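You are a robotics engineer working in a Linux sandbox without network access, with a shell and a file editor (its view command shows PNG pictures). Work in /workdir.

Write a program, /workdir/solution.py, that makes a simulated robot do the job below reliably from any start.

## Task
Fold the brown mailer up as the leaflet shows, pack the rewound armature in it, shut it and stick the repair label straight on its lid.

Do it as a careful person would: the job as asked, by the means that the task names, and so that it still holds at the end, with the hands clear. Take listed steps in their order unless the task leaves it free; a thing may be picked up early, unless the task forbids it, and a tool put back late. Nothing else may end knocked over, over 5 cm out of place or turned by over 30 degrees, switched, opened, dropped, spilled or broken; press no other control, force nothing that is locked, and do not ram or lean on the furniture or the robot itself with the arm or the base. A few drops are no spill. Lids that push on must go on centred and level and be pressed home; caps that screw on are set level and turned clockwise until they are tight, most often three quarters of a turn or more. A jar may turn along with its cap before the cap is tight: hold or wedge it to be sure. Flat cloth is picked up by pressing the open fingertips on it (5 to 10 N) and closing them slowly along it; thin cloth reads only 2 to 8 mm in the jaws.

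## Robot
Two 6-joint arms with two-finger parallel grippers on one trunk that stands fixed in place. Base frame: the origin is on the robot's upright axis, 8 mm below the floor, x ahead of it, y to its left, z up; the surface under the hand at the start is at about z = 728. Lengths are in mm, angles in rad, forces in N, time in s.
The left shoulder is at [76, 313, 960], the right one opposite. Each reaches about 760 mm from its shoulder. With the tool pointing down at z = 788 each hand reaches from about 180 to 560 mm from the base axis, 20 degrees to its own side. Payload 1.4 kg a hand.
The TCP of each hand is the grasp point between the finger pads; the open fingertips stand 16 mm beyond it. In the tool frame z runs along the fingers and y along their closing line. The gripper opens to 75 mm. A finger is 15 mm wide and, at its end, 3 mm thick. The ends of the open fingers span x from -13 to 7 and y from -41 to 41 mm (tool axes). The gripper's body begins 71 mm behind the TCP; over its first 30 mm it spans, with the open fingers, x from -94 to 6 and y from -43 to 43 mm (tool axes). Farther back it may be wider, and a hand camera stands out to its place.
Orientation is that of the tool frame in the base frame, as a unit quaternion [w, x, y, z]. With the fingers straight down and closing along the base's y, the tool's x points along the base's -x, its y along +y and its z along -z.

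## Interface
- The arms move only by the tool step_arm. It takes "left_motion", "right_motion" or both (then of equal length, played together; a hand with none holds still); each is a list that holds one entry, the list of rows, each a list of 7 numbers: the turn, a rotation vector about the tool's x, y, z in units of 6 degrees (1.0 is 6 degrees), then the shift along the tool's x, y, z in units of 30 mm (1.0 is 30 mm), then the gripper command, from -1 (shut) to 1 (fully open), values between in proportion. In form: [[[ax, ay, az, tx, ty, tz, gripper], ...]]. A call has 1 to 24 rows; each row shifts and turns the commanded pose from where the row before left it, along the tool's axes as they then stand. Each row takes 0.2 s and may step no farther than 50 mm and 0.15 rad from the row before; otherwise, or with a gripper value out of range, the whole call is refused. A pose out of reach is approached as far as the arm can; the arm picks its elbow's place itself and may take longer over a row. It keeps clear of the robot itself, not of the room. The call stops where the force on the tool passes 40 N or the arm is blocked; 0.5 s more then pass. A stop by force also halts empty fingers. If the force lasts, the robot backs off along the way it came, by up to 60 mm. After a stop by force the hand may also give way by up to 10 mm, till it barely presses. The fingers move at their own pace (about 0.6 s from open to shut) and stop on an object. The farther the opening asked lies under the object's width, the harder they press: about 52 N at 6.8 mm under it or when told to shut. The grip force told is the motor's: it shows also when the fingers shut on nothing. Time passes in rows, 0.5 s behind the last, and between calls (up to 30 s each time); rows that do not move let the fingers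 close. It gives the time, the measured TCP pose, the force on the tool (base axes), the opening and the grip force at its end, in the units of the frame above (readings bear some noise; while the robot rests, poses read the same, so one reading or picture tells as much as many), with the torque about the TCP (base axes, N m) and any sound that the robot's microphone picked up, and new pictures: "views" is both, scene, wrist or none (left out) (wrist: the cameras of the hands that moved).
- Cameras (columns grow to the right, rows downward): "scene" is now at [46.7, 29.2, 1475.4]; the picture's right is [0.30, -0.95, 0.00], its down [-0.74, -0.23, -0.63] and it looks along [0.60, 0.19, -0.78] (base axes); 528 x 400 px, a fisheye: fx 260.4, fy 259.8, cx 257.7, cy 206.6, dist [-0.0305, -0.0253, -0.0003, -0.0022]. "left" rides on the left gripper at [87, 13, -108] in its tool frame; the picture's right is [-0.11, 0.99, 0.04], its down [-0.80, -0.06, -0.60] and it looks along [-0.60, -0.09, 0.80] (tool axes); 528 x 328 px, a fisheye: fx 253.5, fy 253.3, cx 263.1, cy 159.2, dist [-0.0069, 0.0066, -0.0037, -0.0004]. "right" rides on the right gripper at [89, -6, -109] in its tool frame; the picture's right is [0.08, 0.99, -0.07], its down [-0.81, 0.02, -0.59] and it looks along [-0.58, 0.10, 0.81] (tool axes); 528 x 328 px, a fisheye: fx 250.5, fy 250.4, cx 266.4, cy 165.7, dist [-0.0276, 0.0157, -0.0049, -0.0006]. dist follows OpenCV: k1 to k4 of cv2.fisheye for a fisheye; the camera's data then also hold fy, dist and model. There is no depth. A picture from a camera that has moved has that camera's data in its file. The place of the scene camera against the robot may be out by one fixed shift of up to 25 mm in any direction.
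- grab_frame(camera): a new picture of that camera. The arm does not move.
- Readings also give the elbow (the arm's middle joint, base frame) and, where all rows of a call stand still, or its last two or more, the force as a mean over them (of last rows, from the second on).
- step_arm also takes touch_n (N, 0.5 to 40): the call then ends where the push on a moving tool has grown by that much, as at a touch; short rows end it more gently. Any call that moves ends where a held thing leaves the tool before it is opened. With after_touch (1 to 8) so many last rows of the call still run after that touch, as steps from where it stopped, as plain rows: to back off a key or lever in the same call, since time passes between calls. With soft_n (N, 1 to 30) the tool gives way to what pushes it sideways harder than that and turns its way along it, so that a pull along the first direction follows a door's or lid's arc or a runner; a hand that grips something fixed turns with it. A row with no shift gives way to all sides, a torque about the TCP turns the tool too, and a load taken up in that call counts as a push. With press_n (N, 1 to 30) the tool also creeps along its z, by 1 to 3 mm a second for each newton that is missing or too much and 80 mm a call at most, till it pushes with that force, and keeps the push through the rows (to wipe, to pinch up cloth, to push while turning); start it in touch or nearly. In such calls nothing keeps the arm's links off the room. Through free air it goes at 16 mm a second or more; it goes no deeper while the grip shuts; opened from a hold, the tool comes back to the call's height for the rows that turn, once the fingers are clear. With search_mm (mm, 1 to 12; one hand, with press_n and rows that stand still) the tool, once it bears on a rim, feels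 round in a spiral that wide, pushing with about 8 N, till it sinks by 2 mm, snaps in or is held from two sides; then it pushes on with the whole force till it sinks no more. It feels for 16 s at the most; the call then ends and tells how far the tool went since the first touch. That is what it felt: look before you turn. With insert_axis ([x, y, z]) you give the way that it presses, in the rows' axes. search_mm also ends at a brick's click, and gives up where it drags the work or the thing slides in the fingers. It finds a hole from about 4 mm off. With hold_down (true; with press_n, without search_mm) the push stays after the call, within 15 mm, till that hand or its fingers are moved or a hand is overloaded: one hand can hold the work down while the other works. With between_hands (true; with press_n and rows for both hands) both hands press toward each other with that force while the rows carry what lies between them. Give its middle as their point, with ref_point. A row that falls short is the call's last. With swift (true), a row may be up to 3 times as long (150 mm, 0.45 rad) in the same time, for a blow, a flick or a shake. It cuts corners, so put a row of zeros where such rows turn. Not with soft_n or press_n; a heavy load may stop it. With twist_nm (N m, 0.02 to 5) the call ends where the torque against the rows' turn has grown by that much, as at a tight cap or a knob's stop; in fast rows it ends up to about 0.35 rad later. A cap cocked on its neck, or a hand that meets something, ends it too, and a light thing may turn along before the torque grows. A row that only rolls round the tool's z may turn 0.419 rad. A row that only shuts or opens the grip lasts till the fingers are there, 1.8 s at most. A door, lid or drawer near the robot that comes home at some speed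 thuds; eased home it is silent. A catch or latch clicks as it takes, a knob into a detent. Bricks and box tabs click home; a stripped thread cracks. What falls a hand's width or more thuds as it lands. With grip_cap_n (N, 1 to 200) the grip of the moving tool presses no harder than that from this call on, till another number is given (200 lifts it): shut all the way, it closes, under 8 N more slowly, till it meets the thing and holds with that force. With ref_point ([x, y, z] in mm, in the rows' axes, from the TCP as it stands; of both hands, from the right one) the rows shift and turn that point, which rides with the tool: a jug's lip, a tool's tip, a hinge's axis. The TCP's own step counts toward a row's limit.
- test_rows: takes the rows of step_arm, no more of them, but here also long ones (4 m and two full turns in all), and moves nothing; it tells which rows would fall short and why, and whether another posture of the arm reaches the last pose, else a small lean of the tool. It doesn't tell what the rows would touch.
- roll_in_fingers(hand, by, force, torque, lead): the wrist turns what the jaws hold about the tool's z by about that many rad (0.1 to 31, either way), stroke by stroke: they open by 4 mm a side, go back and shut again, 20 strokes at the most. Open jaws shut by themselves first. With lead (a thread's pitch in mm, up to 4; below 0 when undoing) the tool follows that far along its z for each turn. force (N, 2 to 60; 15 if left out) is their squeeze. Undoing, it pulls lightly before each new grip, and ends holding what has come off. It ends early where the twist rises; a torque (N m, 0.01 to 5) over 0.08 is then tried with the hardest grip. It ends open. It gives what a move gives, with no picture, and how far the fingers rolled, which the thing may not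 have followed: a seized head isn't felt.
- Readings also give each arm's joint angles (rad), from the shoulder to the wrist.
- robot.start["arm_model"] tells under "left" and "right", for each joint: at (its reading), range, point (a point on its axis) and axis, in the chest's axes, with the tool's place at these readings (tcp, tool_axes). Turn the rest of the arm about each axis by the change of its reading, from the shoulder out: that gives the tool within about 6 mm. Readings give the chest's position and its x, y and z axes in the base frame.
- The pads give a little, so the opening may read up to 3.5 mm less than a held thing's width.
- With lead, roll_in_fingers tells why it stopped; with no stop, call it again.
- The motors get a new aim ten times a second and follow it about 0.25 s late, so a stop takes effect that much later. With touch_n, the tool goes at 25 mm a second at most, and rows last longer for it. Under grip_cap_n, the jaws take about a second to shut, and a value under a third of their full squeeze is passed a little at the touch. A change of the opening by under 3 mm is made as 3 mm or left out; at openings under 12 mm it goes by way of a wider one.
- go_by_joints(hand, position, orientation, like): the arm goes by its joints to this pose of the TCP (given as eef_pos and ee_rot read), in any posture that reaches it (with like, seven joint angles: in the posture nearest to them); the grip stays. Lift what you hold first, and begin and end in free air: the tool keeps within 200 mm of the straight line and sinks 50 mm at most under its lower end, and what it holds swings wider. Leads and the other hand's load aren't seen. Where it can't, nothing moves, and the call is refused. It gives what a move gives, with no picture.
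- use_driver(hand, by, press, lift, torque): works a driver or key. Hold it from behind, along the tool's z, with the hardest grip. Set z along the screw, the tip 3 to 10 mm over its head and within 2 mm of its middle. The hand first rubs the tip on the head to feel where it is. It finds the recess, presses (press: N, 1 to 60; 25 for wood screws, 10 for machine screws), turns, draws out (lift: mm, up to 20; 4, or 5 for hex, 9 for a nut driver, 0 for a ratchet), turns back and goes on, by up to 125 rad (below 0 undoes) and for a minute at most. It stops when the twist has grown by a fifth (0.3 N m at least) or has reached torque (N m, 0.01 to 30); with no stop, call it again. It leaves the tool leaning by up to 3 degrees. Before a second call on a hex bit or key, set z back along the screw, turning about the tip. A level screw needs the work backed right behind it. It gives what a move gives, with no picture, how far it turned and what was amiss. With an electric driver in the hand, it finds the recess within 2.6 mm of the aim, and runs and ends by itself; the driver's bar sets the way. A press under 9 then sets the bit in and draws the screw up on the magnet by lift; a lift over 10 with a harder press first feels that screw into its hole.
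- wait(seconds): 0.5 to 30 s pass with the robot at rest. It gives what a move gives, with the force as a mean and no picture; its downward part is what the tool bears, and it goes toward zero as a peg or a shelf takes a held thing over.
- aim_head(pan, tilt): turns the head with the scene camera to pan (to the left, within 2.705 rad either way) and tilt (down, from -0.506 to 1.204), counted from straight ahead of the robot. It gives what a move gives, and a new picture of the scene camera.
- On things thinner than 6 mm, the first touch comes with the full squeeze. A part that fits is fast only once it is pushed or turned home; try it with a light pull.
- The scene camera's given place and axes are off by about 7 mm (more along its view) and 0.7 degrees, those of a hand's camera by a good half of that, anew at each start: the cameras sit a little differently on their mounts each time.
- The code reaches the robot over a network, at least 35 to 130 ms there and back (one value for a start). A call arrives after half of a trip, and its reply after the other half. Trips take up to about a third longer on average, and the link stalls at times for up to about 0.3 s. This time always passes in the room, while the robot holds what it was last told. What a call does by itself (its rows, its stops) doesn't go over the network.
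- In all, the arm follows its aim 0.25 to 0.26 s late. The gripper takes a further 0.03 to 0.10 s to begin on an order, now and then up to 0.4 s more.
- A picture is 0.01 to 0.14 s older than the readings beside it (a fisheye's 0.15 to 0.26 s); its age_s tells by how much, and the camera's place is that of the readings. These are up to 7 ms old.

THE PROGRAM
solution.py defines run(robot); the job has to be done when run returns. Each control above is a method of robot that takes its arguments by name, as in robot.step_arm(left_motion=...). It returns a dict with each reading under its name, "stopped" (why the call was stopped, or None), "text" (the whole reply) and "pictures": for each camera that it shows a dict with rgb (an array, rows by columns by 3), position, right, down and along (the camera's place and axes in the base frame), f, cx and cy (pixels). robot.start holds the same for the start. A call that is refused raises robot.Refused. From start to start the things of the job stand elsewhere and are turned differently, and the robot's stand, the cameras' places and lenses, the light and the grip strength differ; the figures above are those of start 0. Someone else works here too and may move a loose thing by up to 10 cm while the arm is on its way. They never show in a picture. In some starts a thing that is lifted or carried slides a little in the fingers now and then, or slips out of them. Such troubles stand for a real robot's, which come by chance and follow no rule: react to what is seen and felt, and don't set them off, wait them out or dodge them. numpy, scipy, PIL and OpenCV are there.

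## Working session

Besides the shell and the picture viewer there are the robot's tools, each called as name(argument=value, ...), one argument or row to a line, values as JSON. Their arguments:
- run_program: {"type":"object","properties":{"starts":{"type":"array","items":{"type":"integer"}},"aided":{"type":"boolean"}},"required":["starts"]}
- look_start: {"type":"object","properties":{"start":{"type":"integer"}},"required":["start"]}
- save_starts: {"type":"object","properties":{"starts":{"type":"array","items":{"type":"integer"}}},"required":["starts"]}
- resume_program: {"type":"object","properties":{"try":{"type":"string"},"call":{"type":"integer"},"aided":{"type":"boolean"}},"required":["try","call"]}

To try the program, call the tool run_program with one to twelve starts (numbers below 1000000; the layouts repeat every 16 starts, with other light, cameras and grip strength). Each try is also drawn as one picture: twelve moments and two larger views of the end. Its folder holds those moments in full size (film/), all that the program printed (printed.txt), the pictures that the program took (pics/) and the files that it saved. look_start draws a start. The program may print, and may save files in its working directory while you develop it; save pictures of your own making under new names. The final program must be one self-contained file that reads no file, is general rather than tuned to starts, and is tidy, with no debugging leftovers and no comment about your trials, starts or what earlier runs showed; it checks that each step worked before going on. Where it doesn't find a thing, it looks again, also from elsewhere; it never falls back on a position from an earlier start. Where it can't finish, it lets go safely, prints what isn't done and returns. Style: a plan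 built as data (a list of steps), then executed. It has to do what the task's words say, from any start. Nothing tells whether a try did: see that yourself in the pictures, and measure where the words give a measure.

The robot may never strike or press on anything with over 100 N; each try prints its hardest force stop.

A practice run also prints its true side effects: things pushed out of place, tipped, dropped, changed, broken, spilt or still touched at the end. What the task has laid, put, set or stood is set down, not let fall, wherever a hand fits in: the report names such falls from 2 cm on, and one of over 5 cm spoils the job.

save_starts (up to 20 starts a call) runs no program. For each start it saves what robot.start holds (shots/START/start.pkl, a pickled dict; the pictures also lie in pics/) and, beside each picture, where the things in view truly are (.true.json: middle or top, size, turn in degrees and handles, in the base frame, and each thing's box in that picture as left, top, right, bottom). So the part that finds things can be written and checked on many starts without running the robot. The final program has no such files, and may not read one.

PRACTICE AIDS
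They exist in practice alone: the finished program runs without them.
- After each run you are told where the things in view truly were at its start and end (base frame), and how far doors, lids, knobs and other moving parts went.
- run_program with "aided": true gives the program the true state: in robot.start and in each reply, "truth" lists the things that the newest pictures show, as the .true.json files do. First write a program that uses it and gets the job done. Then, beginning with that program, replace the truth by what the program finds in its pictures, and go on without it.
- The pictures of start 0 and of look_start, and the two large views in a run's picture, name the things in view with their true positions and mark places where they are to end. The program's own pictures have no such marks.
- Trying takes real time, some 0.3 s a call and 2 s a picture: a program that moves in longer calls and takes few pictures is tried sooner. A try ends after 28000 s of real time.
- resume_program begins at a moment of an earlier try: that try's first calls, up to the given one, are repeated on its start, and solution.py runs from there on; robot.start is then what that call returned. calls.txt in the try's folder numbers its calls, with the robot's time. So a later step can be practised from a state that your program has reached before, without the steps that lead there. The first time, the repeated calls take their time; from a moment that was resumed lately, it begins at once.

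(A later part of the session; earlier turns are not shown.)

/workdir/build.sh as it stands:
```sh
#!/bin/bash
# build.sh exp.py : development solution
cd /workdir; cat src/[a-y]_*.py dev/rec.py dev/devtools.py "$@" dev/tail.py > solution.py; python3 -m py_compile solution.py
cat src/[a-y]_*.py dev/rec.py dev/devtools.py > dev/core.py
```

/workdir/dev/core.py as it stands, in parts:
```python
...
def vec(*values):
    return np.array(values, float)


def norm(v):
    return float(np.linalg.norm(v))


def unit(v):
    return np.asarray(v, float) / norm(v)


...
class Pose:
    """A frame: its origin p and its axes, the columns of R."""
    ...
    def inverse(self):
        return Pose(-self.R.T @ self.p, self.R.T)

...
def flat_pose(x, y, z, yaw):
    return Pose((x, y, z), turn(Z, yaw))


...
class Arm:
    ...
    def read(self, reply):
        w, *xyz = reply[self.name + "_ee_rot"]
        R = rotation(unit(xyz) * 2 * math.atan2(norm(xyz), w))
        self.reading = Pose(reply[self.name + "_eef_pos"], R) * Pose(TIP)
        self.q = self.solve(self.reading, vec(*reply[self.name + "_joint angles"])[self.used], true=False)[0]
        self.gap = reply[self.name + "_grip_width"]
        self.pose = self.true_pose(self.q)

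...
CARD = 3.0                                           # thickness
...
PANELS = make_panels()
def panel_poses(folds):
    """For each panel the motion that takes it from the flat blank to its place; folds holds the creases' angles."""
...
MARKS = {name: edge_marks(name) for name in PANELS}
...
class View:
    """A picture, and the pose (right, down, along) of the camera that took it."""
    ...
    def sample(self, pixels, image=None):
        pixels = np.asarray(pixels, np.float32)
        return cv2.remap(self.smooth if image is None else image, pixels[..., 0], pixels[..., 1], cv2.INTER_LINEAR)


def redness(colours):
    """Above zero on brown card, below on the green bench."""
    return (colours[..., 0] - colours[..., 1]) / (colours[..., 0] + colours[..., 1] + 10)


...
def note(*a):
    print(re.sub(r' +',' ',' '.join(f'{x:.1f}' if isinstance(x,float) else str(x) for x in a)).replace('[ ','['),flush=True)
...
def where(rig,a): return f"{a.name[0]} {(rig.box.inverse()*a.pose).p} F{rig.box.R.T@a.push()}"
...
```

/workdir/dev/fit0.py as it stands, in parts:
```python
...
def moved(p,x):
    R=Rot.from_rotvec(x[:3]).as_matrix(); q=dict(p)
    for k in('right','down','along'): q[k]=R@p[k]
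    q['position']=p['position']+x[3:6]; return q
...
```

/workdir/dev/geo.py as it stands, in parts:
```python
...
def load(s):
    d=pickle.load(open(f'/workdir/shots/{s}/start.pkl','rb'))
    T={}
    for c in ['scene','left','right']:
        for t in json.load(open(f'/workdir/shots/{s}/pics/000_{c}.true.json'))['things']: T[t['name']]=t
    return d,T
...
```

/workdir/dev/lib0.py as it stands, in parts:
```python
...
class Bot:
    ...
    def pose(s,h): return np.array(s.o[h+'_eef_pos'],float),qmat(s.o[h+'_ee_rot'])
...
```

View /workdir/tmp/m.png

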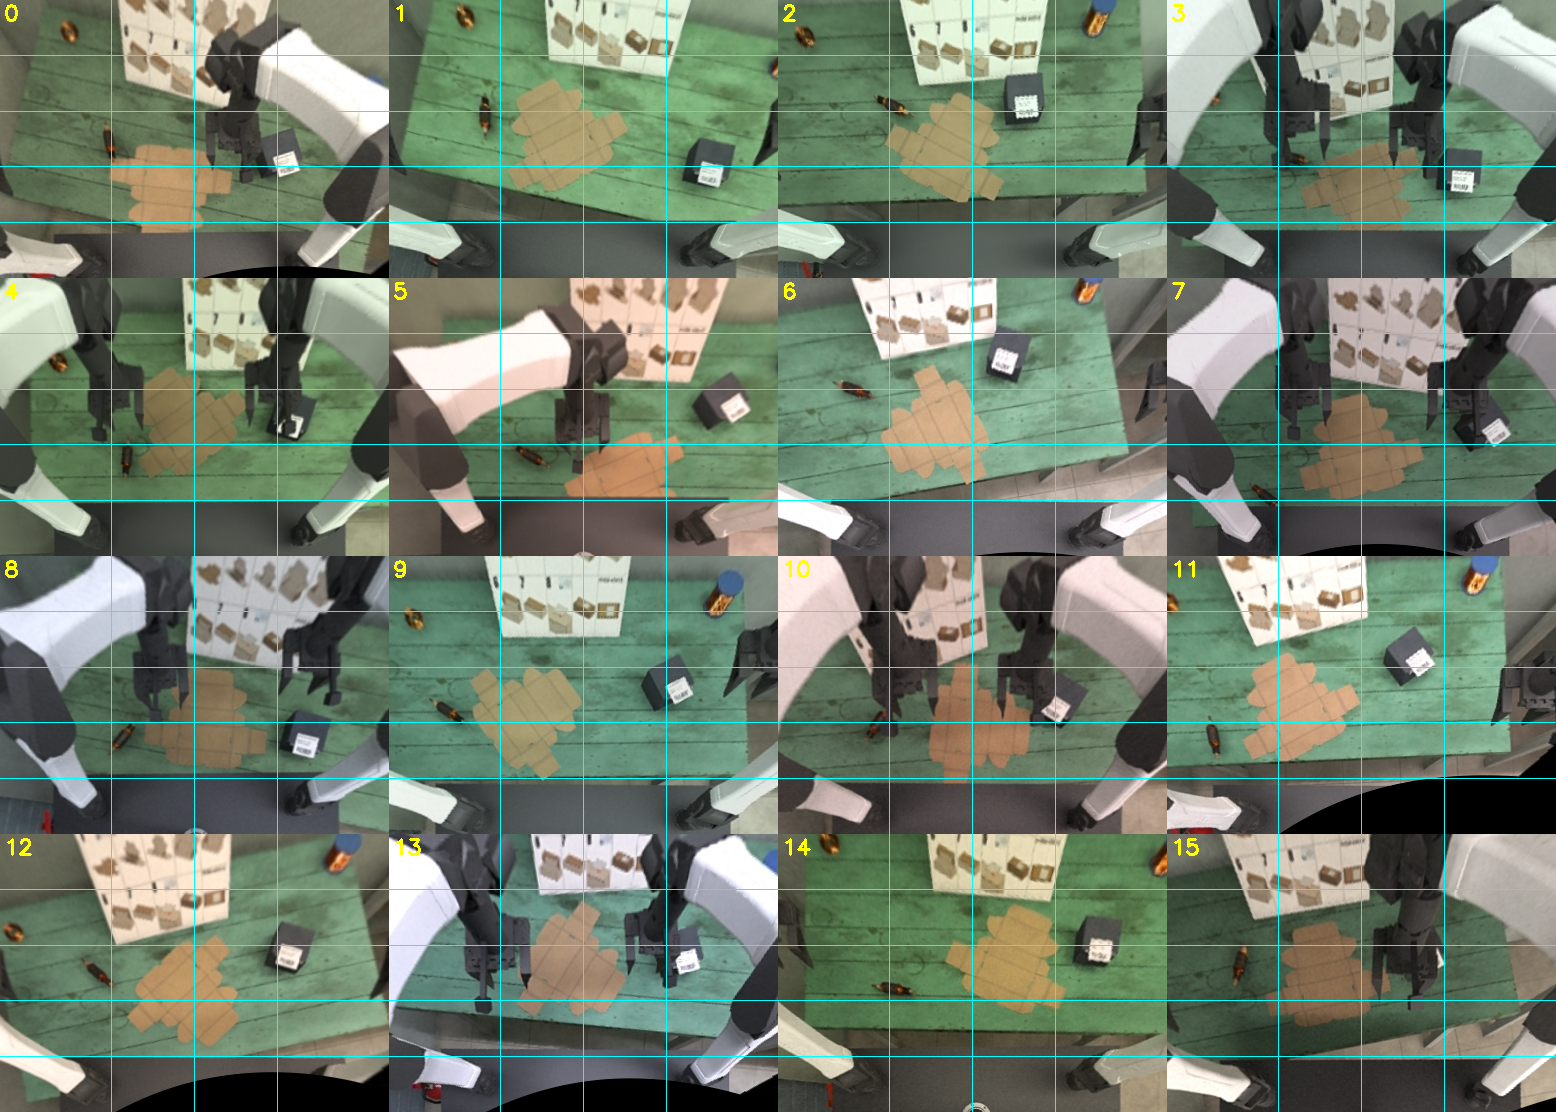

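```bash
cd /workdir && cat > src/e_track.py <<'EOF'
# ---------------------------------------------------------------- following the mailer while it is folded

NAMES = list(PANELS)
CORNERS = [np.array([(x, y, z) for x, y in panel.outline for z in (0, CARD)]) for panel in PANELS.values()]
EDGE_POINTS, EDGE_NORMALS, EDGE_FREE = (np.concatenate(part) for part in zip(*MARKS.values()))
EDGE_OWNERS = np.concatenate([np.full(len(points), k) for k, (points, _, _) in enumerate(MARKS.values())])
HALF = 260                                           # half the side of the maps below, at 1 mm a cell


def panel_map():
    cells = np.full((2 * HALF, 2 * HALF), 255, np.uint8)
    for k, panel in enumerate(PANELS.values()):
        cv2.fillPoly(cells, [np.int32(np.round(panel.outline)) + HALF], k)
    return cells


PANEL_MAP = panel_map()


class CloseUp:
    """A view redrawn without the lens's bend, centred on a point, with 1 mm to a pixel at that point."""

    def __init__(self, view, point):
        along = unit(point - view.pose.p)
        right = unit(np.cross(view.pose.R[:, 1], along))
        self.pose = Pose(view.pose.p, np.c_[right, np.cross(along, right), along])
        self.focus = max(150.0, norm(point - view.pose.p))
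        self.weight = min(1.0, 300 / self.focus)
        rows, columns = np.mgrid[-HALF:HALF, -HALF:HALF]
        pixels = view.project(self.pose(np.dstack([columns, rows, np.full(rows.shape, self.focus)])))
        self.evidence = view.sample(pixels, view.card_evidence())
        self.shade = view.sample(pixels, np.log(view.smooth[..., :2].sum(axis=2) + 30))

    def project(self, points):
        local = (points - self.pose.p) @ self.pose.R
        return HALF + self.focus * local[..., :2] / np.maximum(local[..., 2:], 10)

    def outline_score(self, slabs):
        """How much more card than background the slabs cover."""
        mask = np.zeros(self.evidence.shape, np.uint8)
        for corners in slabs:
            cv2.fillConvexPoly(mask, cv2.convexHull(np.int32(16 * self.project(corners))), 1, shift=4)
        return cv2.mean(self.evidence, mask)[0] * cv2.countNonZero(mask)

    def edge_score(self, origins, axes):
        """How well the panels' visible edges lie on changes of shade within the card."""
        R, eye = axes[EDGE_OWNERS], self.pose.p
        points = origins[EDGE_OWNERS] + np.einsum("nij,nj->ni", R, EDGE_POINTS)
        outward, face = np.einsum("nij,nj->ni", R, EDGE_NORMALS), R[:, :, 2]
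        rays = points - eye
        corner = -np.sign((rays * outward).sum(axis=1) * (rays * face).sum(axis=1))
        points = points + (CARD / 2 * corner * EDGE_FREE)[:, None] * face
        eyes, flat_rays = np.einsum("kij,ki->kj", axes, eye - origins)[:, None], (points - eye) @ axes
        share = (CARD / 2 - eyes[..., 2]) / (flat_rays[..., 2] + 1e-9)
        x, y = (np.clip(eyes[..., k] + share * flat_rays[..., k] + HALF + 0.5, 0, 2 * HALF - 1).astype(int)
                for k in (0, 1))
        seen = ~((PANEL_MAP[y, x] == np.arange(len(axes))[:, None]) & (share > 0) & (share < 0.98)).any(axis=0)
        pixels = self.project(points[seen])
        tangents = self.project(points[seen] + np.cross(outward[seen], face[seen])) - pixels
        lengths = np.linalg.norm(tangents, axis=1) + 1e-6
        across = 1.2 * np.c_[-tangents[:, 1], tangents[:, 0]] / lengths[:, None]
        sides = np.float32([pixels + across, pixels - across])
        shade, evidence = (cv2.remap(image, sides, None, cv2.INTER_LINEAR) for image in (self.shade, self.evidence))
        step = np.tanh(abs(shade[0] - shade[1]) / 0.15) * (evidence.min(axis=0) > 0) - 0.25 * (evidence.min(axis=0) > 0)
        return float(step @ np.minimum(lengths, 1.0))


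def likeness(close_ups, box, folds):
    poses = [box * pose for pose in panel_poses(folds).values()]
    slabs = [pose(corners) for pose, corners in zip(poses, CORNERS)]
    origins, axes = np.array([pose.p for pose in poses]), np.array([pose.R for pose in poses])
    return sum(view.weight * (view.outline_score(slabs) + EDGE_WEIGHT * view.edge_score(origins, axes)) for view in close_ups)

EDGE_WEIGHT=10

def fit_mailer(views, box, folds, ranges, reach=12.0):
    """The mailer's pose and folds that explain the views best; ranges names the creases that may have moved."""
    close_ups = [CloseUp(view, box((0, 10, 45))) for view in views]

    def unpack(x):
        return flat_pose(x[0], x[1], box.p[2], x[2]), {**folds, **dict(zip(ranges, x[3:]))}

    def score(x):
        return likeness(close_ups, *unpack(x))

    best = vec(*box.p[:2], box.yaw, *(np.clip(folds.get(name, 0), *ranges[name]) for name in ranges))
    low, high = np.array([*zip(best[:3] - (reach, reach, reach / 2), best[:3] + (reach, reach, reach / 2)),
                          *ranges.values()]).T
    steps = vec(3, 3, 1.5, *[3] * len(ranges))
    for k in 2 * [*range(3, len(best)), 0, 1, 2]:
        trials = np.tile(best, (int((high[k] - low[k]) / steps[k]) + 2, 1))
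        trials[1:, k] = np.linspace(low[k], high[k], len(trials) - 1)
        best = max(trials, key=score)
    # Then a cloud of trials shrinks onto its best members.
    dice, spread = np.random.default_rng(0), np.diag((0.6 * steps) ** 2)
    for _ in range(12):
        trials = dice.multivariate_normal(best, spread, 24)
        elite = np.array(sorted(trials, key=score)[-5:])
        spread = 0.6 * spread + 0.4 * (elite - best).T @ (elite - best) / len(elite)
        best = elite.mean(axis=0)
    return unpack(best)


EOF
python3 - <<'EOF'
s=open('/workdir/src/d_vision.py').read()
s=s.replace('''

def redness(colours):''','''
    def tints(self):
        """How much warmer (red over blue) and redder (red over green) than the green bench each pixel is."""
        red, green, blue = np.moveaxis(np.log(self.smooth + 4), 2, 0)
        lit = self.smooth[..., 1] > 50
        bench = lit & (red - green < np.percentile((red - green)[lit], 15))
        return red - blue - np.median((red - blue)[bench]), red - green - np.median((red - green)[bench])

    def card_evidence(self):
        """1 on brown card, -1 on what lies behind it, and about 0 on the dark hands, which may hide it."""
        warm, red = self.tints()
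        card = np.clip(np.minimum((warm - WARM) / 0.08, (red - RED) / 0.08), -1, 1)
        dark = (red > 0.15) & (self.smooth[..., 1] < 80) | (self.smooth[..., 1] < 20)
        return np.float32(np.where(dark & (card < 0), 0.1 * card, card))

WARM,RED=.36,.24
def redness(colours):''')
open('/workdir/src/d_vision.py','w').write(s)
EOF
./build.sh exp/e32.py; cat > dev/ev.py <<'EOF'
import sys; sys.path.insert(0,'/workdir/dev')
from core import *
D=pickle.load(open('/workdir/tmp/set7.pkl','rb')); rows=[]
for i in map(int,sys.argv[1:]):
    run,V,c,yaw,f=D[i]; ims=[]; box=flat_pose(c[0],c[1],722.8,yaw)
    for cam,pic,p,R in V:
        v=View(pic); v.pose=Pose(p,R); u=CloseUp(v,box((0,10,45))); im=cv2.cvtColor(np.uint8(u.evidence*100+127),8)
        for P,C in zip(panel_poses(f).values(),CORNERS): cv2.polylines(im,[np.int32(16*u.project((box*P)((C[::2]+C[1::2])/2)))],True,(0,0,255),1,16,4)
        ims.append(im[::-1,::-1][80:-80,40:-40])
    rows.append(np.hstack(ims))
cv2.imwrite('/workdir/tmp/m.png',np.vstack(rows))
EOF
python3 dev/ev.py 43 69 106
```

```text
(no output)
```

View /workdir/tmp/m.png

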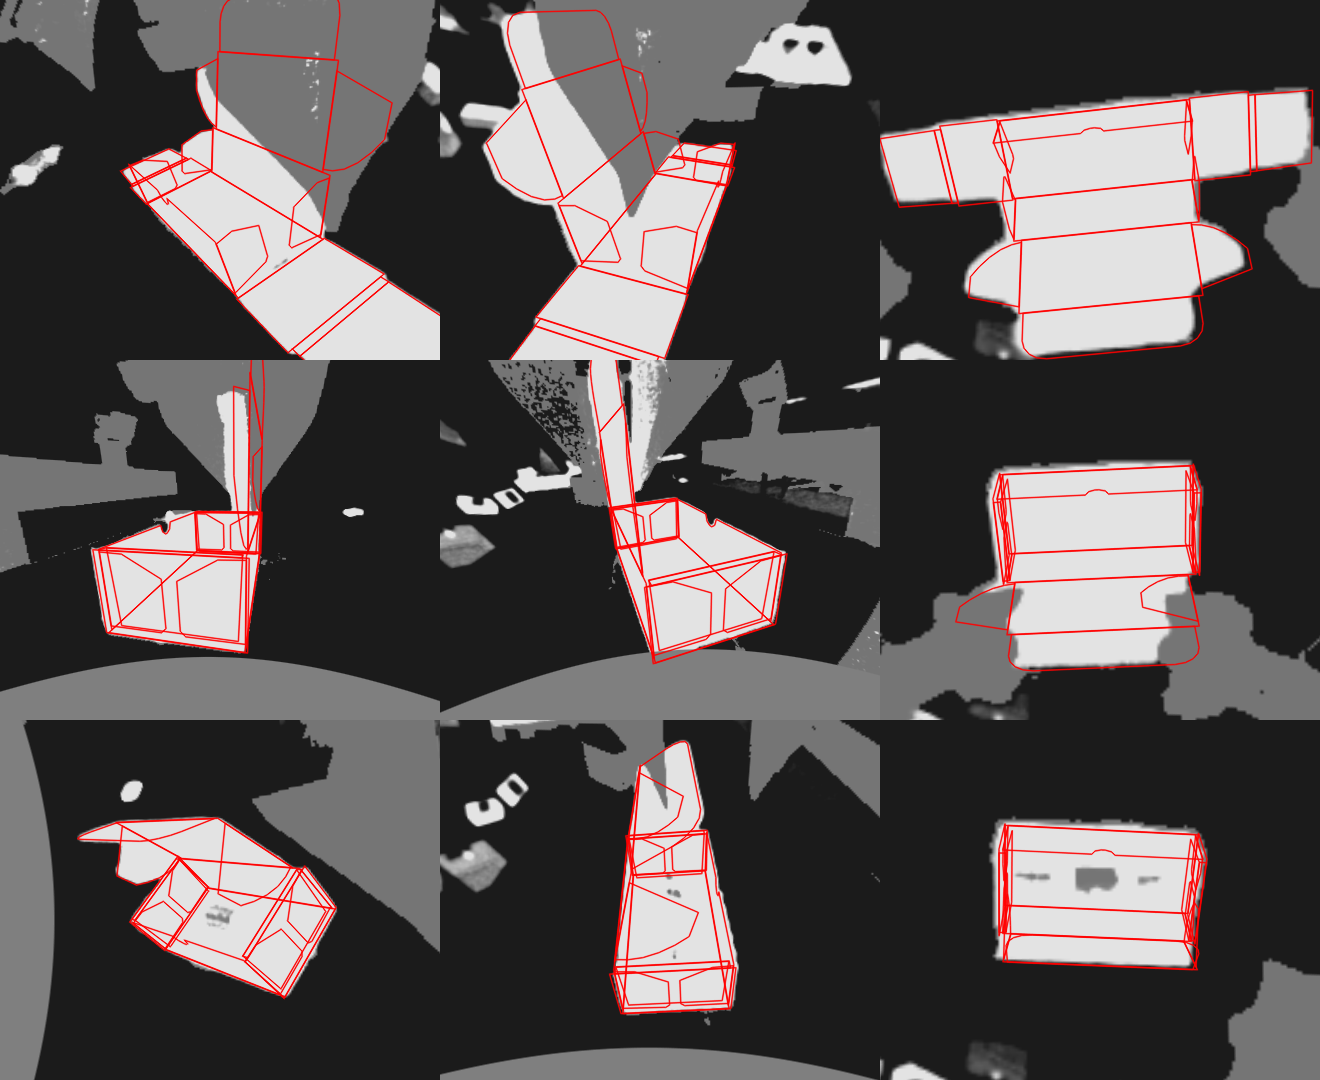

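```bash
cd /workdir && cat > dev/evfit.py <<'EOF'
import sys,time; sys.path.insert(0,'/workdir/dev')
import core; from core import *
D=pickle.load(open('/workdir/tmp/set7.pkl','rb')); rng=np.random.default_rng(1)
W={'front':(55,110),'back':(55,110)}; E={(e,s):(-10,120) for e in('front ear','back ear') for s in(1,-1)}; WG={('wing',1):(-5,115),('wing',-1):(-5,115)}
cases=[(2,{'front':(0,90),'back':(0,50)}),(14,W),(19,W),(29,{**W,**E}),(43,{**W,**E}),(58,{('outer',1):(20,92),('top',1):(30,100),('inner',1):(30,110)}),(72,{'lid':(-10,10)}),(82,WG),(102,WG),(106,{**WG,'lid':(-5,40),'tuck':(0,90)}),(124,{'lid':(40,95)})]
for ew in map(float,sys.argv[1:]):
  core.EDGE_WEIGHT=ew
  for i,ranges in cases:
    run,V,c,yaw,f=D[i]; box=flat_pose(c[0],c[1],722.8,yaw); vs=[]
    for cam,pic,p,R in V:
        v=View(pic); v.pose=Pose(p,R)
        if cam!='scene': vs.append(v)
    g=flat_pose(c[0]+rng.uniform(-8,8),c[1]+rng.uniform(-8,8),722.8,yaw+rng.uniform(-4,4)); f0={**f,**{k:np.mean(r) for k,r in ranges.items()}}
    t=time.time(); b,ff=fit_mailer(vs,g,f0,ranges)
    note(i,time.time()-t,'|',box.inverse()(b.p)[:2],b.yaw-yaw,np.array([ff[k]-f[k] for k in ranges]))
EOF
OMP_NUM_THREADS=1 python3 dev/evfit.py 0 10
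```

```text
2 1.0 | [-20.9 14.8] -1.2 [-13.3 -3. ]
14 0.9 | [1.5 0.9] -0.1 [0.8 -0.4]
19 1.0 | [0.7 1.2] 0.3 [14.5 -0.5]
29 1.6 | [-2.7 -1.3] 0.6 [-1.1 -1.9 -17.1 6.7 -32.1 -34.7]
43 1.6 | [-0.9 0.5] 0.2 [22.9 -0.9 -96.5 -34.8 -37. 8.6]
58 1.0 | [2.2 -1.3] 1.1 [-1.5 -56.3 -69. ]
72 0.7 | [-0.6 1.9] 0.7 [2.3]
82 1.0 | [0. -0.2] 0.4 [-1.2 3.7]
102 1.0 | [-0.4 0.1] 1.1 [-0.3 3.6]
106 1.2 | [1.3 -1.6] 0.0 [-26.5 8.3 -0.5 1.5]
124 0.7 | [0.4 1. ] 0.5 [-6.]
2 0.9 | [-6.4 4.7] -1.3 [-5.9 -0.9]
14 0.9 | [0.7 -0.2] 0.3 [-0.6 -0.6]
19 0.9 | [1. 3.6] 0.2 [-6.1 0.9]
29 1.6 | [0.8 -0.6] 0.7 [-8.1 -0.9 -7.8 -37.3 -1.3 -41. ]
43 1.8 | [-0.3 0.6] 0.1 [0.1 -1.1 -3.4 -1.9 -1.4 -8.3]
58 1.0 | [-2.5 -0.9] 0.9 [-7.3 13. -1.5]
72 0.7 | [-0.4 1.7] 0.5 [1.9]
82 1.0 | [0.4 -0. ] 0.3 [-1.4 3.1]
102 1.0 | [-0.3 0.8] 0.9 [1.5 2.7]
106 1.2 | [1.8 -1.4] 0.1 [-2.6 -7.6 -0.4 0.8]
124 0.8 | [0.4 0.6] 0.4 [-0.3]
```

```bash
cd /workdir && for r in 025 032 037 038 063; do echo == $r; cut -c1-110 runs/${r}_start7/out.txt | paste -sd'|' | cut -c1-1700; done; for r in 003 025 063; do echo == $r; sed -n '/^def run/,/^_run=run/p' runs/${r}_start7/solution.py | head -22 | cut -c1-260; done
```

```text
== 025
l [-35.3 -26.3 1.9] F[1.1 -1.8 -3.8] r [131.4 59.5 0.6] F[0.6 1.8 -4.4]|#10 ([330.0, -41.0, 724.0], -37.0, 0) |l [-56.4 72. 2.1] F[-0.8 -2.1 -4.8] r [102.7 -27.5 1. ] F[2.2 1.3 -4.7]|#19 ([342.0, -48.0, 725.0], -23.0, 0) |l [-40.3 93.2 2.1] F[-2.1 -1.7 -4.9] r [64.8 -58.8 1. ] F[2.6 1.1 -5. ]|#28 ([347.0, -51.0, 725.0], -15.0, 0) |MARK side 28|A[30.1 -37.3 1.5] B[30.1 -112.1 -0.7] 74.9|A[30.1 -40.7 1.4] B[30. -106.4 -0.8] 65.7|unreached right [358.5 -124.2 743.1] [35. 68.3 57.9 85.7 112. 56.3] 0.7 0.1|A[33.3 -44.4 1.9] B[32.6 -63. 13.7] 22.0|#38 ([348.0, -54.0, 725.0], -15.0, 0) |#43 ([348.0, -55.0, 725.0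], -15.0, 0) |A[0.3 178.2 0.4] B[0.1 253. -1.9] 74.9|A[-0.1 184.8 0.5] B[0. 248.6 -1.4] 63.8|A[2.6 192.7 2.4] B[2.1 203. 10.9] 13.3|#49 ([350.0, -52.0, 725.0], -15.0, 0) |#54 ([349.0, -53.0, 725.0], -15.0, 0) |MARK tips 54
== 032
[25.2 -100.2 -0.1] r [25.2 -90.4 1.8] F[-0. 10.4 -3.2] l [24.3 70. 0.3] F[0.2 -5.2 -15. ]|[24.5 -83.6 70.8] r [24.5 -73.7 72.5] F[0.4 9.3 -1.1]|#38 ([348.0, -46.0, 744.0], -15.0, 24) B=24 F=8 Lo=2 Ro=2|#42 free ([347.0, -51.0, 727.0], -15.0, 4) B=3|MARK x1 42|r [25.9 -81.4 21.9] F[0. 1.8 -1.4]|#47 ([347.0, -51.0, 727.0], -15.0, 4) B=3|r [23.9 -48.1 67.6] F[0.3 0.7 1.7]|#50 ([349.0, -44.0, 749.0], -15.0, 31) B=30 F=5 Lo=2 Ro=2|r [24. -51.5 62.4] F[-0.1 -0.2 1.5] 2.3|#53 ([349.0, -44.0, 749.0], -15.0, 31) B=30 F=5 Lo=2 Ro=2|r [24.5 -65.9 14.4] F[0.2 0.3 -5.5]|#59 ([347.0, -52.0, 724.0], -15.0, 0) B=21 F=38|r [24.3 -42.7 23.6] F[0. -1.1 -6.8]|#63 ([347.0, -52.0, 724.0], -14.0, 0) B=21 F=98|MARK x2 63
== 037
#72 ([348.0, -52.0, 724.0], -14.0, 0) B=21 F=47|l [19.9 26.1 -0.2] F[0.2 -2.3 -15.1] r [26. -17.1 32.7] F[0. 3.7 -4. ]|#77 ([348.0, -52.0, 724.0], -14.0, 0) B=21 F=134|l [19.9 26. -0.2] F[0.2 -2.8 -15.1] r [26.4 -14.8 29. ] F[-0.3 7.8 -10.6]|#81 ([348.0, -52.0, 724.0], -14.0, 0) B=21 F=139 Lfe=-9 Rfe=-9|r [26.7 -15.1 25.9] F[-0.4 4. -11.5]|#86 ([348.0, -52.0, 724.0], -14.0, 0) B=21 F=142 Lfe=-13 Rfe=-13|l [27.9 19. 52.3] F[-0. -3.8 -3.3] r [26.8 -13.8 24.5] F[-0.2 4.8 -10.9]|#90 ([348.0, -53.0, 724.0], -14.0, 0) B=117 F=145 Lfe=-19 Rfe=-19 lid=1 tuck=1|l [27. 8.3 39.7] F[0.1 -2.9 -4.7] r [26.5 -12.7 24.4] F[-0.3 4.3 -10.6]|#94 ([348.0, -53.0, 724.0], -14.0, 0) B=134 F=145 Lfe=-20 lid=1 tuck=1|l [26.8 14.6 33.7] F[-0.6 -0.9 -5. ]|#99 ([348.0, -53.0, 724.0], -14.0, 0) B=135 F=86 Lbe=-1 Lfe=-7 Rbe=-1 Rfe=-7 lid=1 tuck=1|l [26.6 14. 29.8] F[0.2 -3.8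 -9. ]|#103 ([348.0, -53.0, 724.0], -14.0, 0) B=137 F=86 Lbe=-3 Lfe=-7 Rbe=-3 Rfe=-7 lid=1 tuck=1|l [26. 12.7 27.7] F[0.1 -4.6 -12.3]|#107 ([348.0, -53.0, 724.0], -14.0, 0) B=140 F=86 Lbe=-7 Lfe=-7 Rbe=-7 Rfe=-7 lid=1 tuck=1|l [25.9 11.6 26.5] F[-0. -4.8 -14.4]|#111 ([348.0, -53.0, 724.0], -14.0, 0) B=142 F=86 Lbe=-12 Lfe=-7 Rbe=-12 Rfe=-7 lid=1 tuck=1|#115 ([348.0, -53.0, 724.0], -14.0, 0) B=144 F=86 Lbe=-17 Lfe=-7 Rbe=-17 Rfe=-7 lid=1 tuck=1|#119 ([340.0, -63.0, 724.0], -15.0, 0) B=85 F=86 Lbe=-6 Lfe=-7 Rbe=-6 Rfe=-7 tuck=1|MARK x3 119|#126 ([340.0, -63.0, 724.0], -15.0, 0) B=85 F=86 Lfe=-7 Rbe=-6 Rfe=-7 tuck=1|#130 ([340.0, -64.0, 725.0], -16.0, 0) B=84 F=85 Lbe=-6 Lfe=-7 Rbe=-6 tuck=1|#134 ([375.0, -20.0, 725.0], -79.0, 0) B=81 F=84 Lbe=-6 Lfe=-7 Rbe=-6 tuck=1|#140 ([375.0, -20.0, 724.0], -79.0, 0) F=84 Rbe=-6 Rfe=-7 tuck=1|MAR
== 038
#126 ([340.0, -63.0, 724.0], -15.0, 0) B=85 F=86 Lbe=-6 Lfe=-7 Rbe=-6 Rfe=-7 tuck=1|#130 ([340.0, -64.0, 725.0], -16.0, 0) B=84 F=85 Lbe=-6 Lfe=-7 Rbe=-6 tuck=1|#134 ([397.0, 6.0, 725.0], -83.0, 0) B=82 F=84 Lbe=-6 Lfe=-7 Rbe=-6 tuck=1|#140 ([397.0, 6.0, 724.0], -83.0, 0) B=82 F=84 Rbe=-6 Rfe=-4 tuck=1|MARK x4 140|l [-70.6 -35.4 13.5] F[2.4 -0.9 -1.8]|#148 ([397.0, 6.0, 724.0], -83.0, 0) B=82 F=78 Lbe=-6 Lfe=165 Rbe=-6 Rfe=-4|#153 ([397.0, 6.0, 724.0], -83.0, 0) B=82 F=78 Lbe=-6 Lfe=97 Rbe=-6 Rfe=-4|l [-79.4 36.5 15. ] F[6.7 3.2 -3.9]|#158 ([398.0, 6.0, 724.0], -83.0, 0) B=71 F=78 Lbe=146 Lfe=97 Rbe=-6 Rfe=-4|#163 ([398.0, 6.0, 724.0], -83.0, 0) B=71 F=78 Lbe=85 Lfe=97 Rbe=-6 Rfe=-4|r [68.3 -35.8 12.8] F[-0.5 -1. 0.2]|#172 ([399.0, 6.0, 724.0], -83.0, 0) B=71 F=78 Lbe=85 Lfe=97 Rbe=-6 Rfe=171|#177 ([399.0, 6.0, 724.0], -83.0, 0) B=71 F=78 Lbe=85 Lfe=97 Rbe=-6 Rfe=100|r [79.3 34.8 14.9] F[-3.9 2.2 -2.2]|#182 ([399.0, 6.0, 724.0], -83.0,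 0) B=72 F=78 Lbe=85 Lfe=97 Rbe=144 Rfe=100|#187 ([399.0, 6.0, 724.0], -83.0, 0) B=72 F=78 Lbe=85 Lfe=97 Rbe=84 Rfe=100|MARK x5 187|r [222.8 -5. -1.2] F[-5.4 0. -3.1]|r [184.8 -5.2 67.3] F[0.5 0. 1.6]|#193 ([399.0, 7.0, 724.0], -83.0, 0) B=72 F=78 Lbe=85 Lfe=97 Rbe=84 Rfe=100|#197 ([399.0, 7.0, 724.0], -83.0, 0) B=72 F=78 Lbe=85 Lfe=97 Rbe=84 Rfe=100|r [223.9 -3.5 -1.4] F[-5.5 -0.1 -3.1]|r [180.4 -5.6 73.4] F[0.6 0.3 1.8]|#203 ([399.0, 7.0, 724.0], -83.0, 0) B=72 F=78 Lbe=85 Lfe=97 Rbe=84 Rfe=100|MARK x6 203|r [90. -12.6 81.4] F[-0.6 0.3 -0.7] 60.0|#207 ([399.0, 7.0, 724.0], -83.0, 0) B=72 F=78 Lbe=85 Lfe=97 Rbe=84 Rfe=100|r [78. -10.3 65.5] F[0. -0.1 -0.1] 57.0|#211 ([399.0, 6.0, 724.0], -83.0, 0) B=72 F=78 Lbe=85 Lfe=97 Rbe=84 Rfe=100|r [7
== 063
r [25.2 46.2 161.8] F[0.3 -0.3 0.1] 2.3|#349 B=90 Lfe=89 Li=85 Lo=89 Lt=94 Ri=84 Ro=89 Rt=94 box=(396, 12, 724, -89, 0)|l [-62.1 50.5 111.7] F[2.4 2. -0.7] 23.2|#354 F=89 Lw=172|#358 free Lw=89|#363 |l [-26.5 46. 162.9] F[0.7 0. -0.5] 2.3|#373 Lbe=89|r [57.3 50. 111.6] F[-0.8 1.5 0.5] 23.2|#378 Rw=172|#382 free Rw=88 box=(394, 12, 725, -90, 0)|l [-29.5 38.2 155.6] F[2.8 4.5 -4.2]|#387 box=(397, 13, 724, -90, 0) lid=2 tuck=54|unreached left [440.4 38. 875.2] [25.2 38.3 147.7 -85.7 52.9 -87.6] 2.9 0.2|l [-28.4 42.9 150.5] F[2.9 5.7 -4.5]|#391 B=88 box=(400, 14, 725, -92, 1) lid=0 tuck=79|l [-28.6 -16.5 136.7] F[-1.7 -0. -6.2]|#396 B=91 Rfe=89 lid=29 tuck=42|#402 free lid=14 tuck=44|#406 |MARK y4 406|l [-27.2 -18.4 119.9] F[0.1 1.1 -3. ] 46.7|#412 lid=42 tuck=62|l [-29.8 -8. 105.3] F[0.5 1.9 -2.4] 46.7|#416 box=(414, 11, 724, -101, 0) lid=53 tuck=65|l [-31.3 8.1 104.1] F[0.2 1.8 -1.5] 34.2|#420 box=(450, -4, 724, -116, 0) lid=57 tuck=62|l [-32.6 12.8 104.9] F[0.8 2.3 -3. ] 37.2|#424 box=(486, -31, 724, -134, 0) tuck=60|MARK y5 424|l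 [-27.2 -42.3 68.3] F[0.1 -0.7 -3.7]|#428 lid=84 tuck=44|l [-27.3 -42.3 65.2] F[0.3 0.1 -8.8]|#432 tuck=40|unreached left [476.1 13.3 799.4] [29.7 68.9 34.4 83.1 63.6 -106.3] 1.4 0.2|#437 free box=(488, -33, 724, -134, 0) lid=64 tuck=43|unreached left [480.2 9.3 793. ] [29.9 69.6 34.4 81.3 63.6 -105.8] 2.3 0.3|l [-28.1 -41.8 65.4] F[0.6 1.2 -11.9]|#441 lid=86 tuck=33|unreached left [480.2 9.3 810.4] [29.9 67.6 34.4 82.5 63.6 -105.6] 3.1 0.3|#445 free lid=52 tuck=35|#449 |MARK y6 449
== 003
def run(robot):
    robot=Rec(robot)
    b=Bot(robot)
    for pan,tilt in [(0,1.1),(0.4,1.2),(-0.4,0.8),(0,0.7)]: robot.aim_head(pan=pan,tilt=tilt)
    c=[t for t in robot.aim_head(pan=0,tilt=1.1)['truth'] if t['name']=='brown mailer'][0]['centre']
    rng=np.random.default_rng(0)
    for h,sg in (('left',1),('right',-1)):
        b.move(h,[250,sg*450,950],DOWN)
    for h,sg in (('left',1),('right',-1)):
        b.move(h,[400,sg*100,950],Rz(-sg*40)@DOWN,g=-1)
        for i in range(26):
            yaw=-sg*(45+rng.uniform(-75,75)); 
            R=Rz(yaw)@Ry(rng.uniform(-35,15))@Rx(rng.uniform(-30,30))@DOWN
            p=np.array(c)+[rng.uniform(-50,90),rng.uniform(-90,90),rng.uniform(60,170)]
            if i<4: R=Rz(-sg*i*30)@Ry(15)@DOWN; p=np.array(c)+[60,0,190]+Rz(-sg*i*30)@[60,0,0]
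            b.move(h,p,R); b.move(h,p,R); robot.wait(seconds=0.5); robot.grab_frame(camera=h)
        b.move(h,[400,sg*100,950],Rz(-sg*40)@DOWN,g=-1)
        b.move(h,[250,sg*450,950],DOWN)
== 025
def run(robot):
    rig=dev_rig(robot,7); L,R=rig.arms
    rig.robot.aim_head(pan=0,tilt=1.15)
    for k in range(3):
        if abs(rig.box.yaw)>6: drag(rig,flat_pose(360,-50,723,0))
    mark(rig,'side')
    rig.move({L:AT(rig,(0,200,50),hand(0))})
    pinch(rig,R,(30,FRONT_Y),-Y,58.5)
    pinch(rig,L,(0,TUCK_Y),Y,52.2)
    mark(rig,'tips')
== 063
def run(robot):
    rig=resume(robot,'x5'); L,R=rig.arms
    side_lift(rig,R,1); side_scoop(rig,R,1)
    if _ALL.get('Ro',20)<10: return
    mark(rig,'x6')
    side_roll(rig,R,1)
    rig.move({R:R.aim._replace(gap=30)},grip_cap_n=200); upd(rig); mark(rig,'x7')
def wall_aim(rig,s,f=90,F=ZERO,gap=0,box=None,back=0,T=ZERO):
    box=box or rig.box
    P=box*hinge((0,FRONT_Y,1.5),-X,f-90); tip=P*Pose((s*35,FRONT_Y,26),side_hand(s,90,30,0))*Pose((0,0,-back)); F=box.R@vec(*F)
    return Aim(tip,F,gap,np.cross(P((s*35,FRONT_Y,1.5))-tip.p,F)+box.R@vec(*T))
def grip_wall(rig,a,s,f):
    rig.move({a:[wall_aim(rig,s,f,gap=30,back=85),wall_aim(rig,s,f,gap=30,back=55)]}); rig.settle(a)
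    rig.move({a:wall_aim(rig,s,f,gap=30)},80); rig.move({a:wall_aim(rig,s,f)},grip_cap_n=30)
    rig.move({a:wall_aim(rig,s,90,(0,0,-12))}); note(where(rig,a),a.gap); upd(rig)
def drop_wall(rig,a,s):
    rig.move({a:wall_aim(rig,s,90)}); rig.move({a:wall_aim(rig,s,88,gap=30)},grip_cap_n=200)
    rig.move({a:[wall_aim(rig,s,88,gap=30,back=85),AT(rig,(s*200,-40,140),side_hand(s,40,20,0))]})
def side(rig,a,h,s):
    tilted=rig.box*Pose(5*Z)*hinge((-s*OUTER_X,0,0),-s*Y,3)*hinge((0,BACK_Y,0),-X,4)
    H=side_hand(s,0,5,30)
    rig.move({h:wall_aim(rig,-s,box=tilted),a:[AT(rig,(s*240,-5,90),H,gap=0)]}); upd(rig)
```

```bash
cd /workdir && cat > dev/arm16.py <<'EOF'
import sys; sys.path.insert(0,'/workdir/dev')
from core import *
import geo
out=[]
for k in range(16):
    d,T=geo.load(k); t=T.get('rewound armature')
    if not t: print(k,'none'); continue
    f=T.get('label feeder',{}); l=T.get('leaflet',{})
    print(k,t['centre'],t['yaw'],t['size'],'| blank',T['brown mailer']['centre'][:2],T['brown mailer']['yaw'],'|',f.get('size'),l.get('centre'),l.get('yaw'),l.get('size'))
    v=View(d['pictures']['left']); P=flat_pose(*t['centre'],t['yaw']); ray=unit(P.p-v.pose.p); side=unit(np.cross(P.R[:,0],ray))
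    G=P.p+np.arange(-100,100,.4)[None,:,None]*P.R[:,0]+np.arange(-30,30,.4)[:,None,None]*side
    im=v.sample(v.project(G),v.rgb)[...,::-1].copy()
    for x in range(-80,81,20): cv2.line(im,(int((x+100)/.4),0),(int((x+100)/.4),12 if x else 25),(0,255,255),1)
    if im.mean()>50: out.append((norm(P.p-v.pose.p),k,im))
out.sort(key=lambda o:o[0]); ims=[o[2] for o in out[:6]]; print([o[:2] for o in out[:6]])
cv2.imwrite('/workdir/tmp/m.png',np.vstack([np.hstack(ims[i:i+2]) for i in (0,2,4)]))
EOF
python3 dev/arm16.py | sed 's/\.0//g'
```

```text
0 [510, 301, 746] -170 [155, 36, 36] | blank [391, 82] 83 | [120, 118, 75] None None None
1 [551, 355, 742] 0 [155, 36, 36] | blank [443, 70] -62 | [120, 118, 75] None None None
2 [595, 276, 743] 64 [155, 36, 36] | blank [406, 101] -117 | None None None None
3 [446, 264, 746] 77 [155, 36, 36] | blank [380, 21] 110 | [120, 118, 75] None None None
4 [352, 258, 732] 174 [155, 36, 36] | blank [442, 21] -55 | [120, 118, 75] None None None
5 [335, 195, 740] 60 [155, 36, 36] | blank [292, -140] 114 | None None None None
6 [578, 438, 730] -109 [155, 36, 36] | blank [466, 95] 26 | None None None None
7 [213, 337, 741] 52 [155, 36, 36] | blank [335, 4] -75 | None None None None
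8 [318, 256, 745] -40 [155, 36, 36] | blank [323, -43] -96 | [120, 118, 75] None None None
9 [445, 472, 734] -124 [155, 36, 36] | blank [410, 242] -143 | [120, 118, 75] None None None
10 [394, 345, 748] 145 [155, 36, 36] | blank [393, 54] 175 | [120, 118, 75] None None None
11 [351, 507, 740] -169 [155, 36, 36] | blank [415, 197] -62 | [120, 118, 75] None None None
12 [487, 368, 742] -130 [155, 36, 36] | blank [457, 77] 133 | [120, 118, 75] None None None
13 [639, 310, 734] -92 [155, 36, 36] | blank [517, 95] 148 | [120, 118, 75] None None None
14 [402, 292, 740] -100 [155, 36, 36] | blank [454, -110] -113 | [120, 118, 75] None None None
15 [536, 441, 728] 164 [155, 36, 36] | blank [441, 135] -78 | [120, 118, 75] None None None
[(322.12208865583875, 4), (354.3845792356095, 8), (373.69780572007636, 14), (384.27211712535166, 5), (4534006445346533, 9), (4538883234968386, 10)]
```

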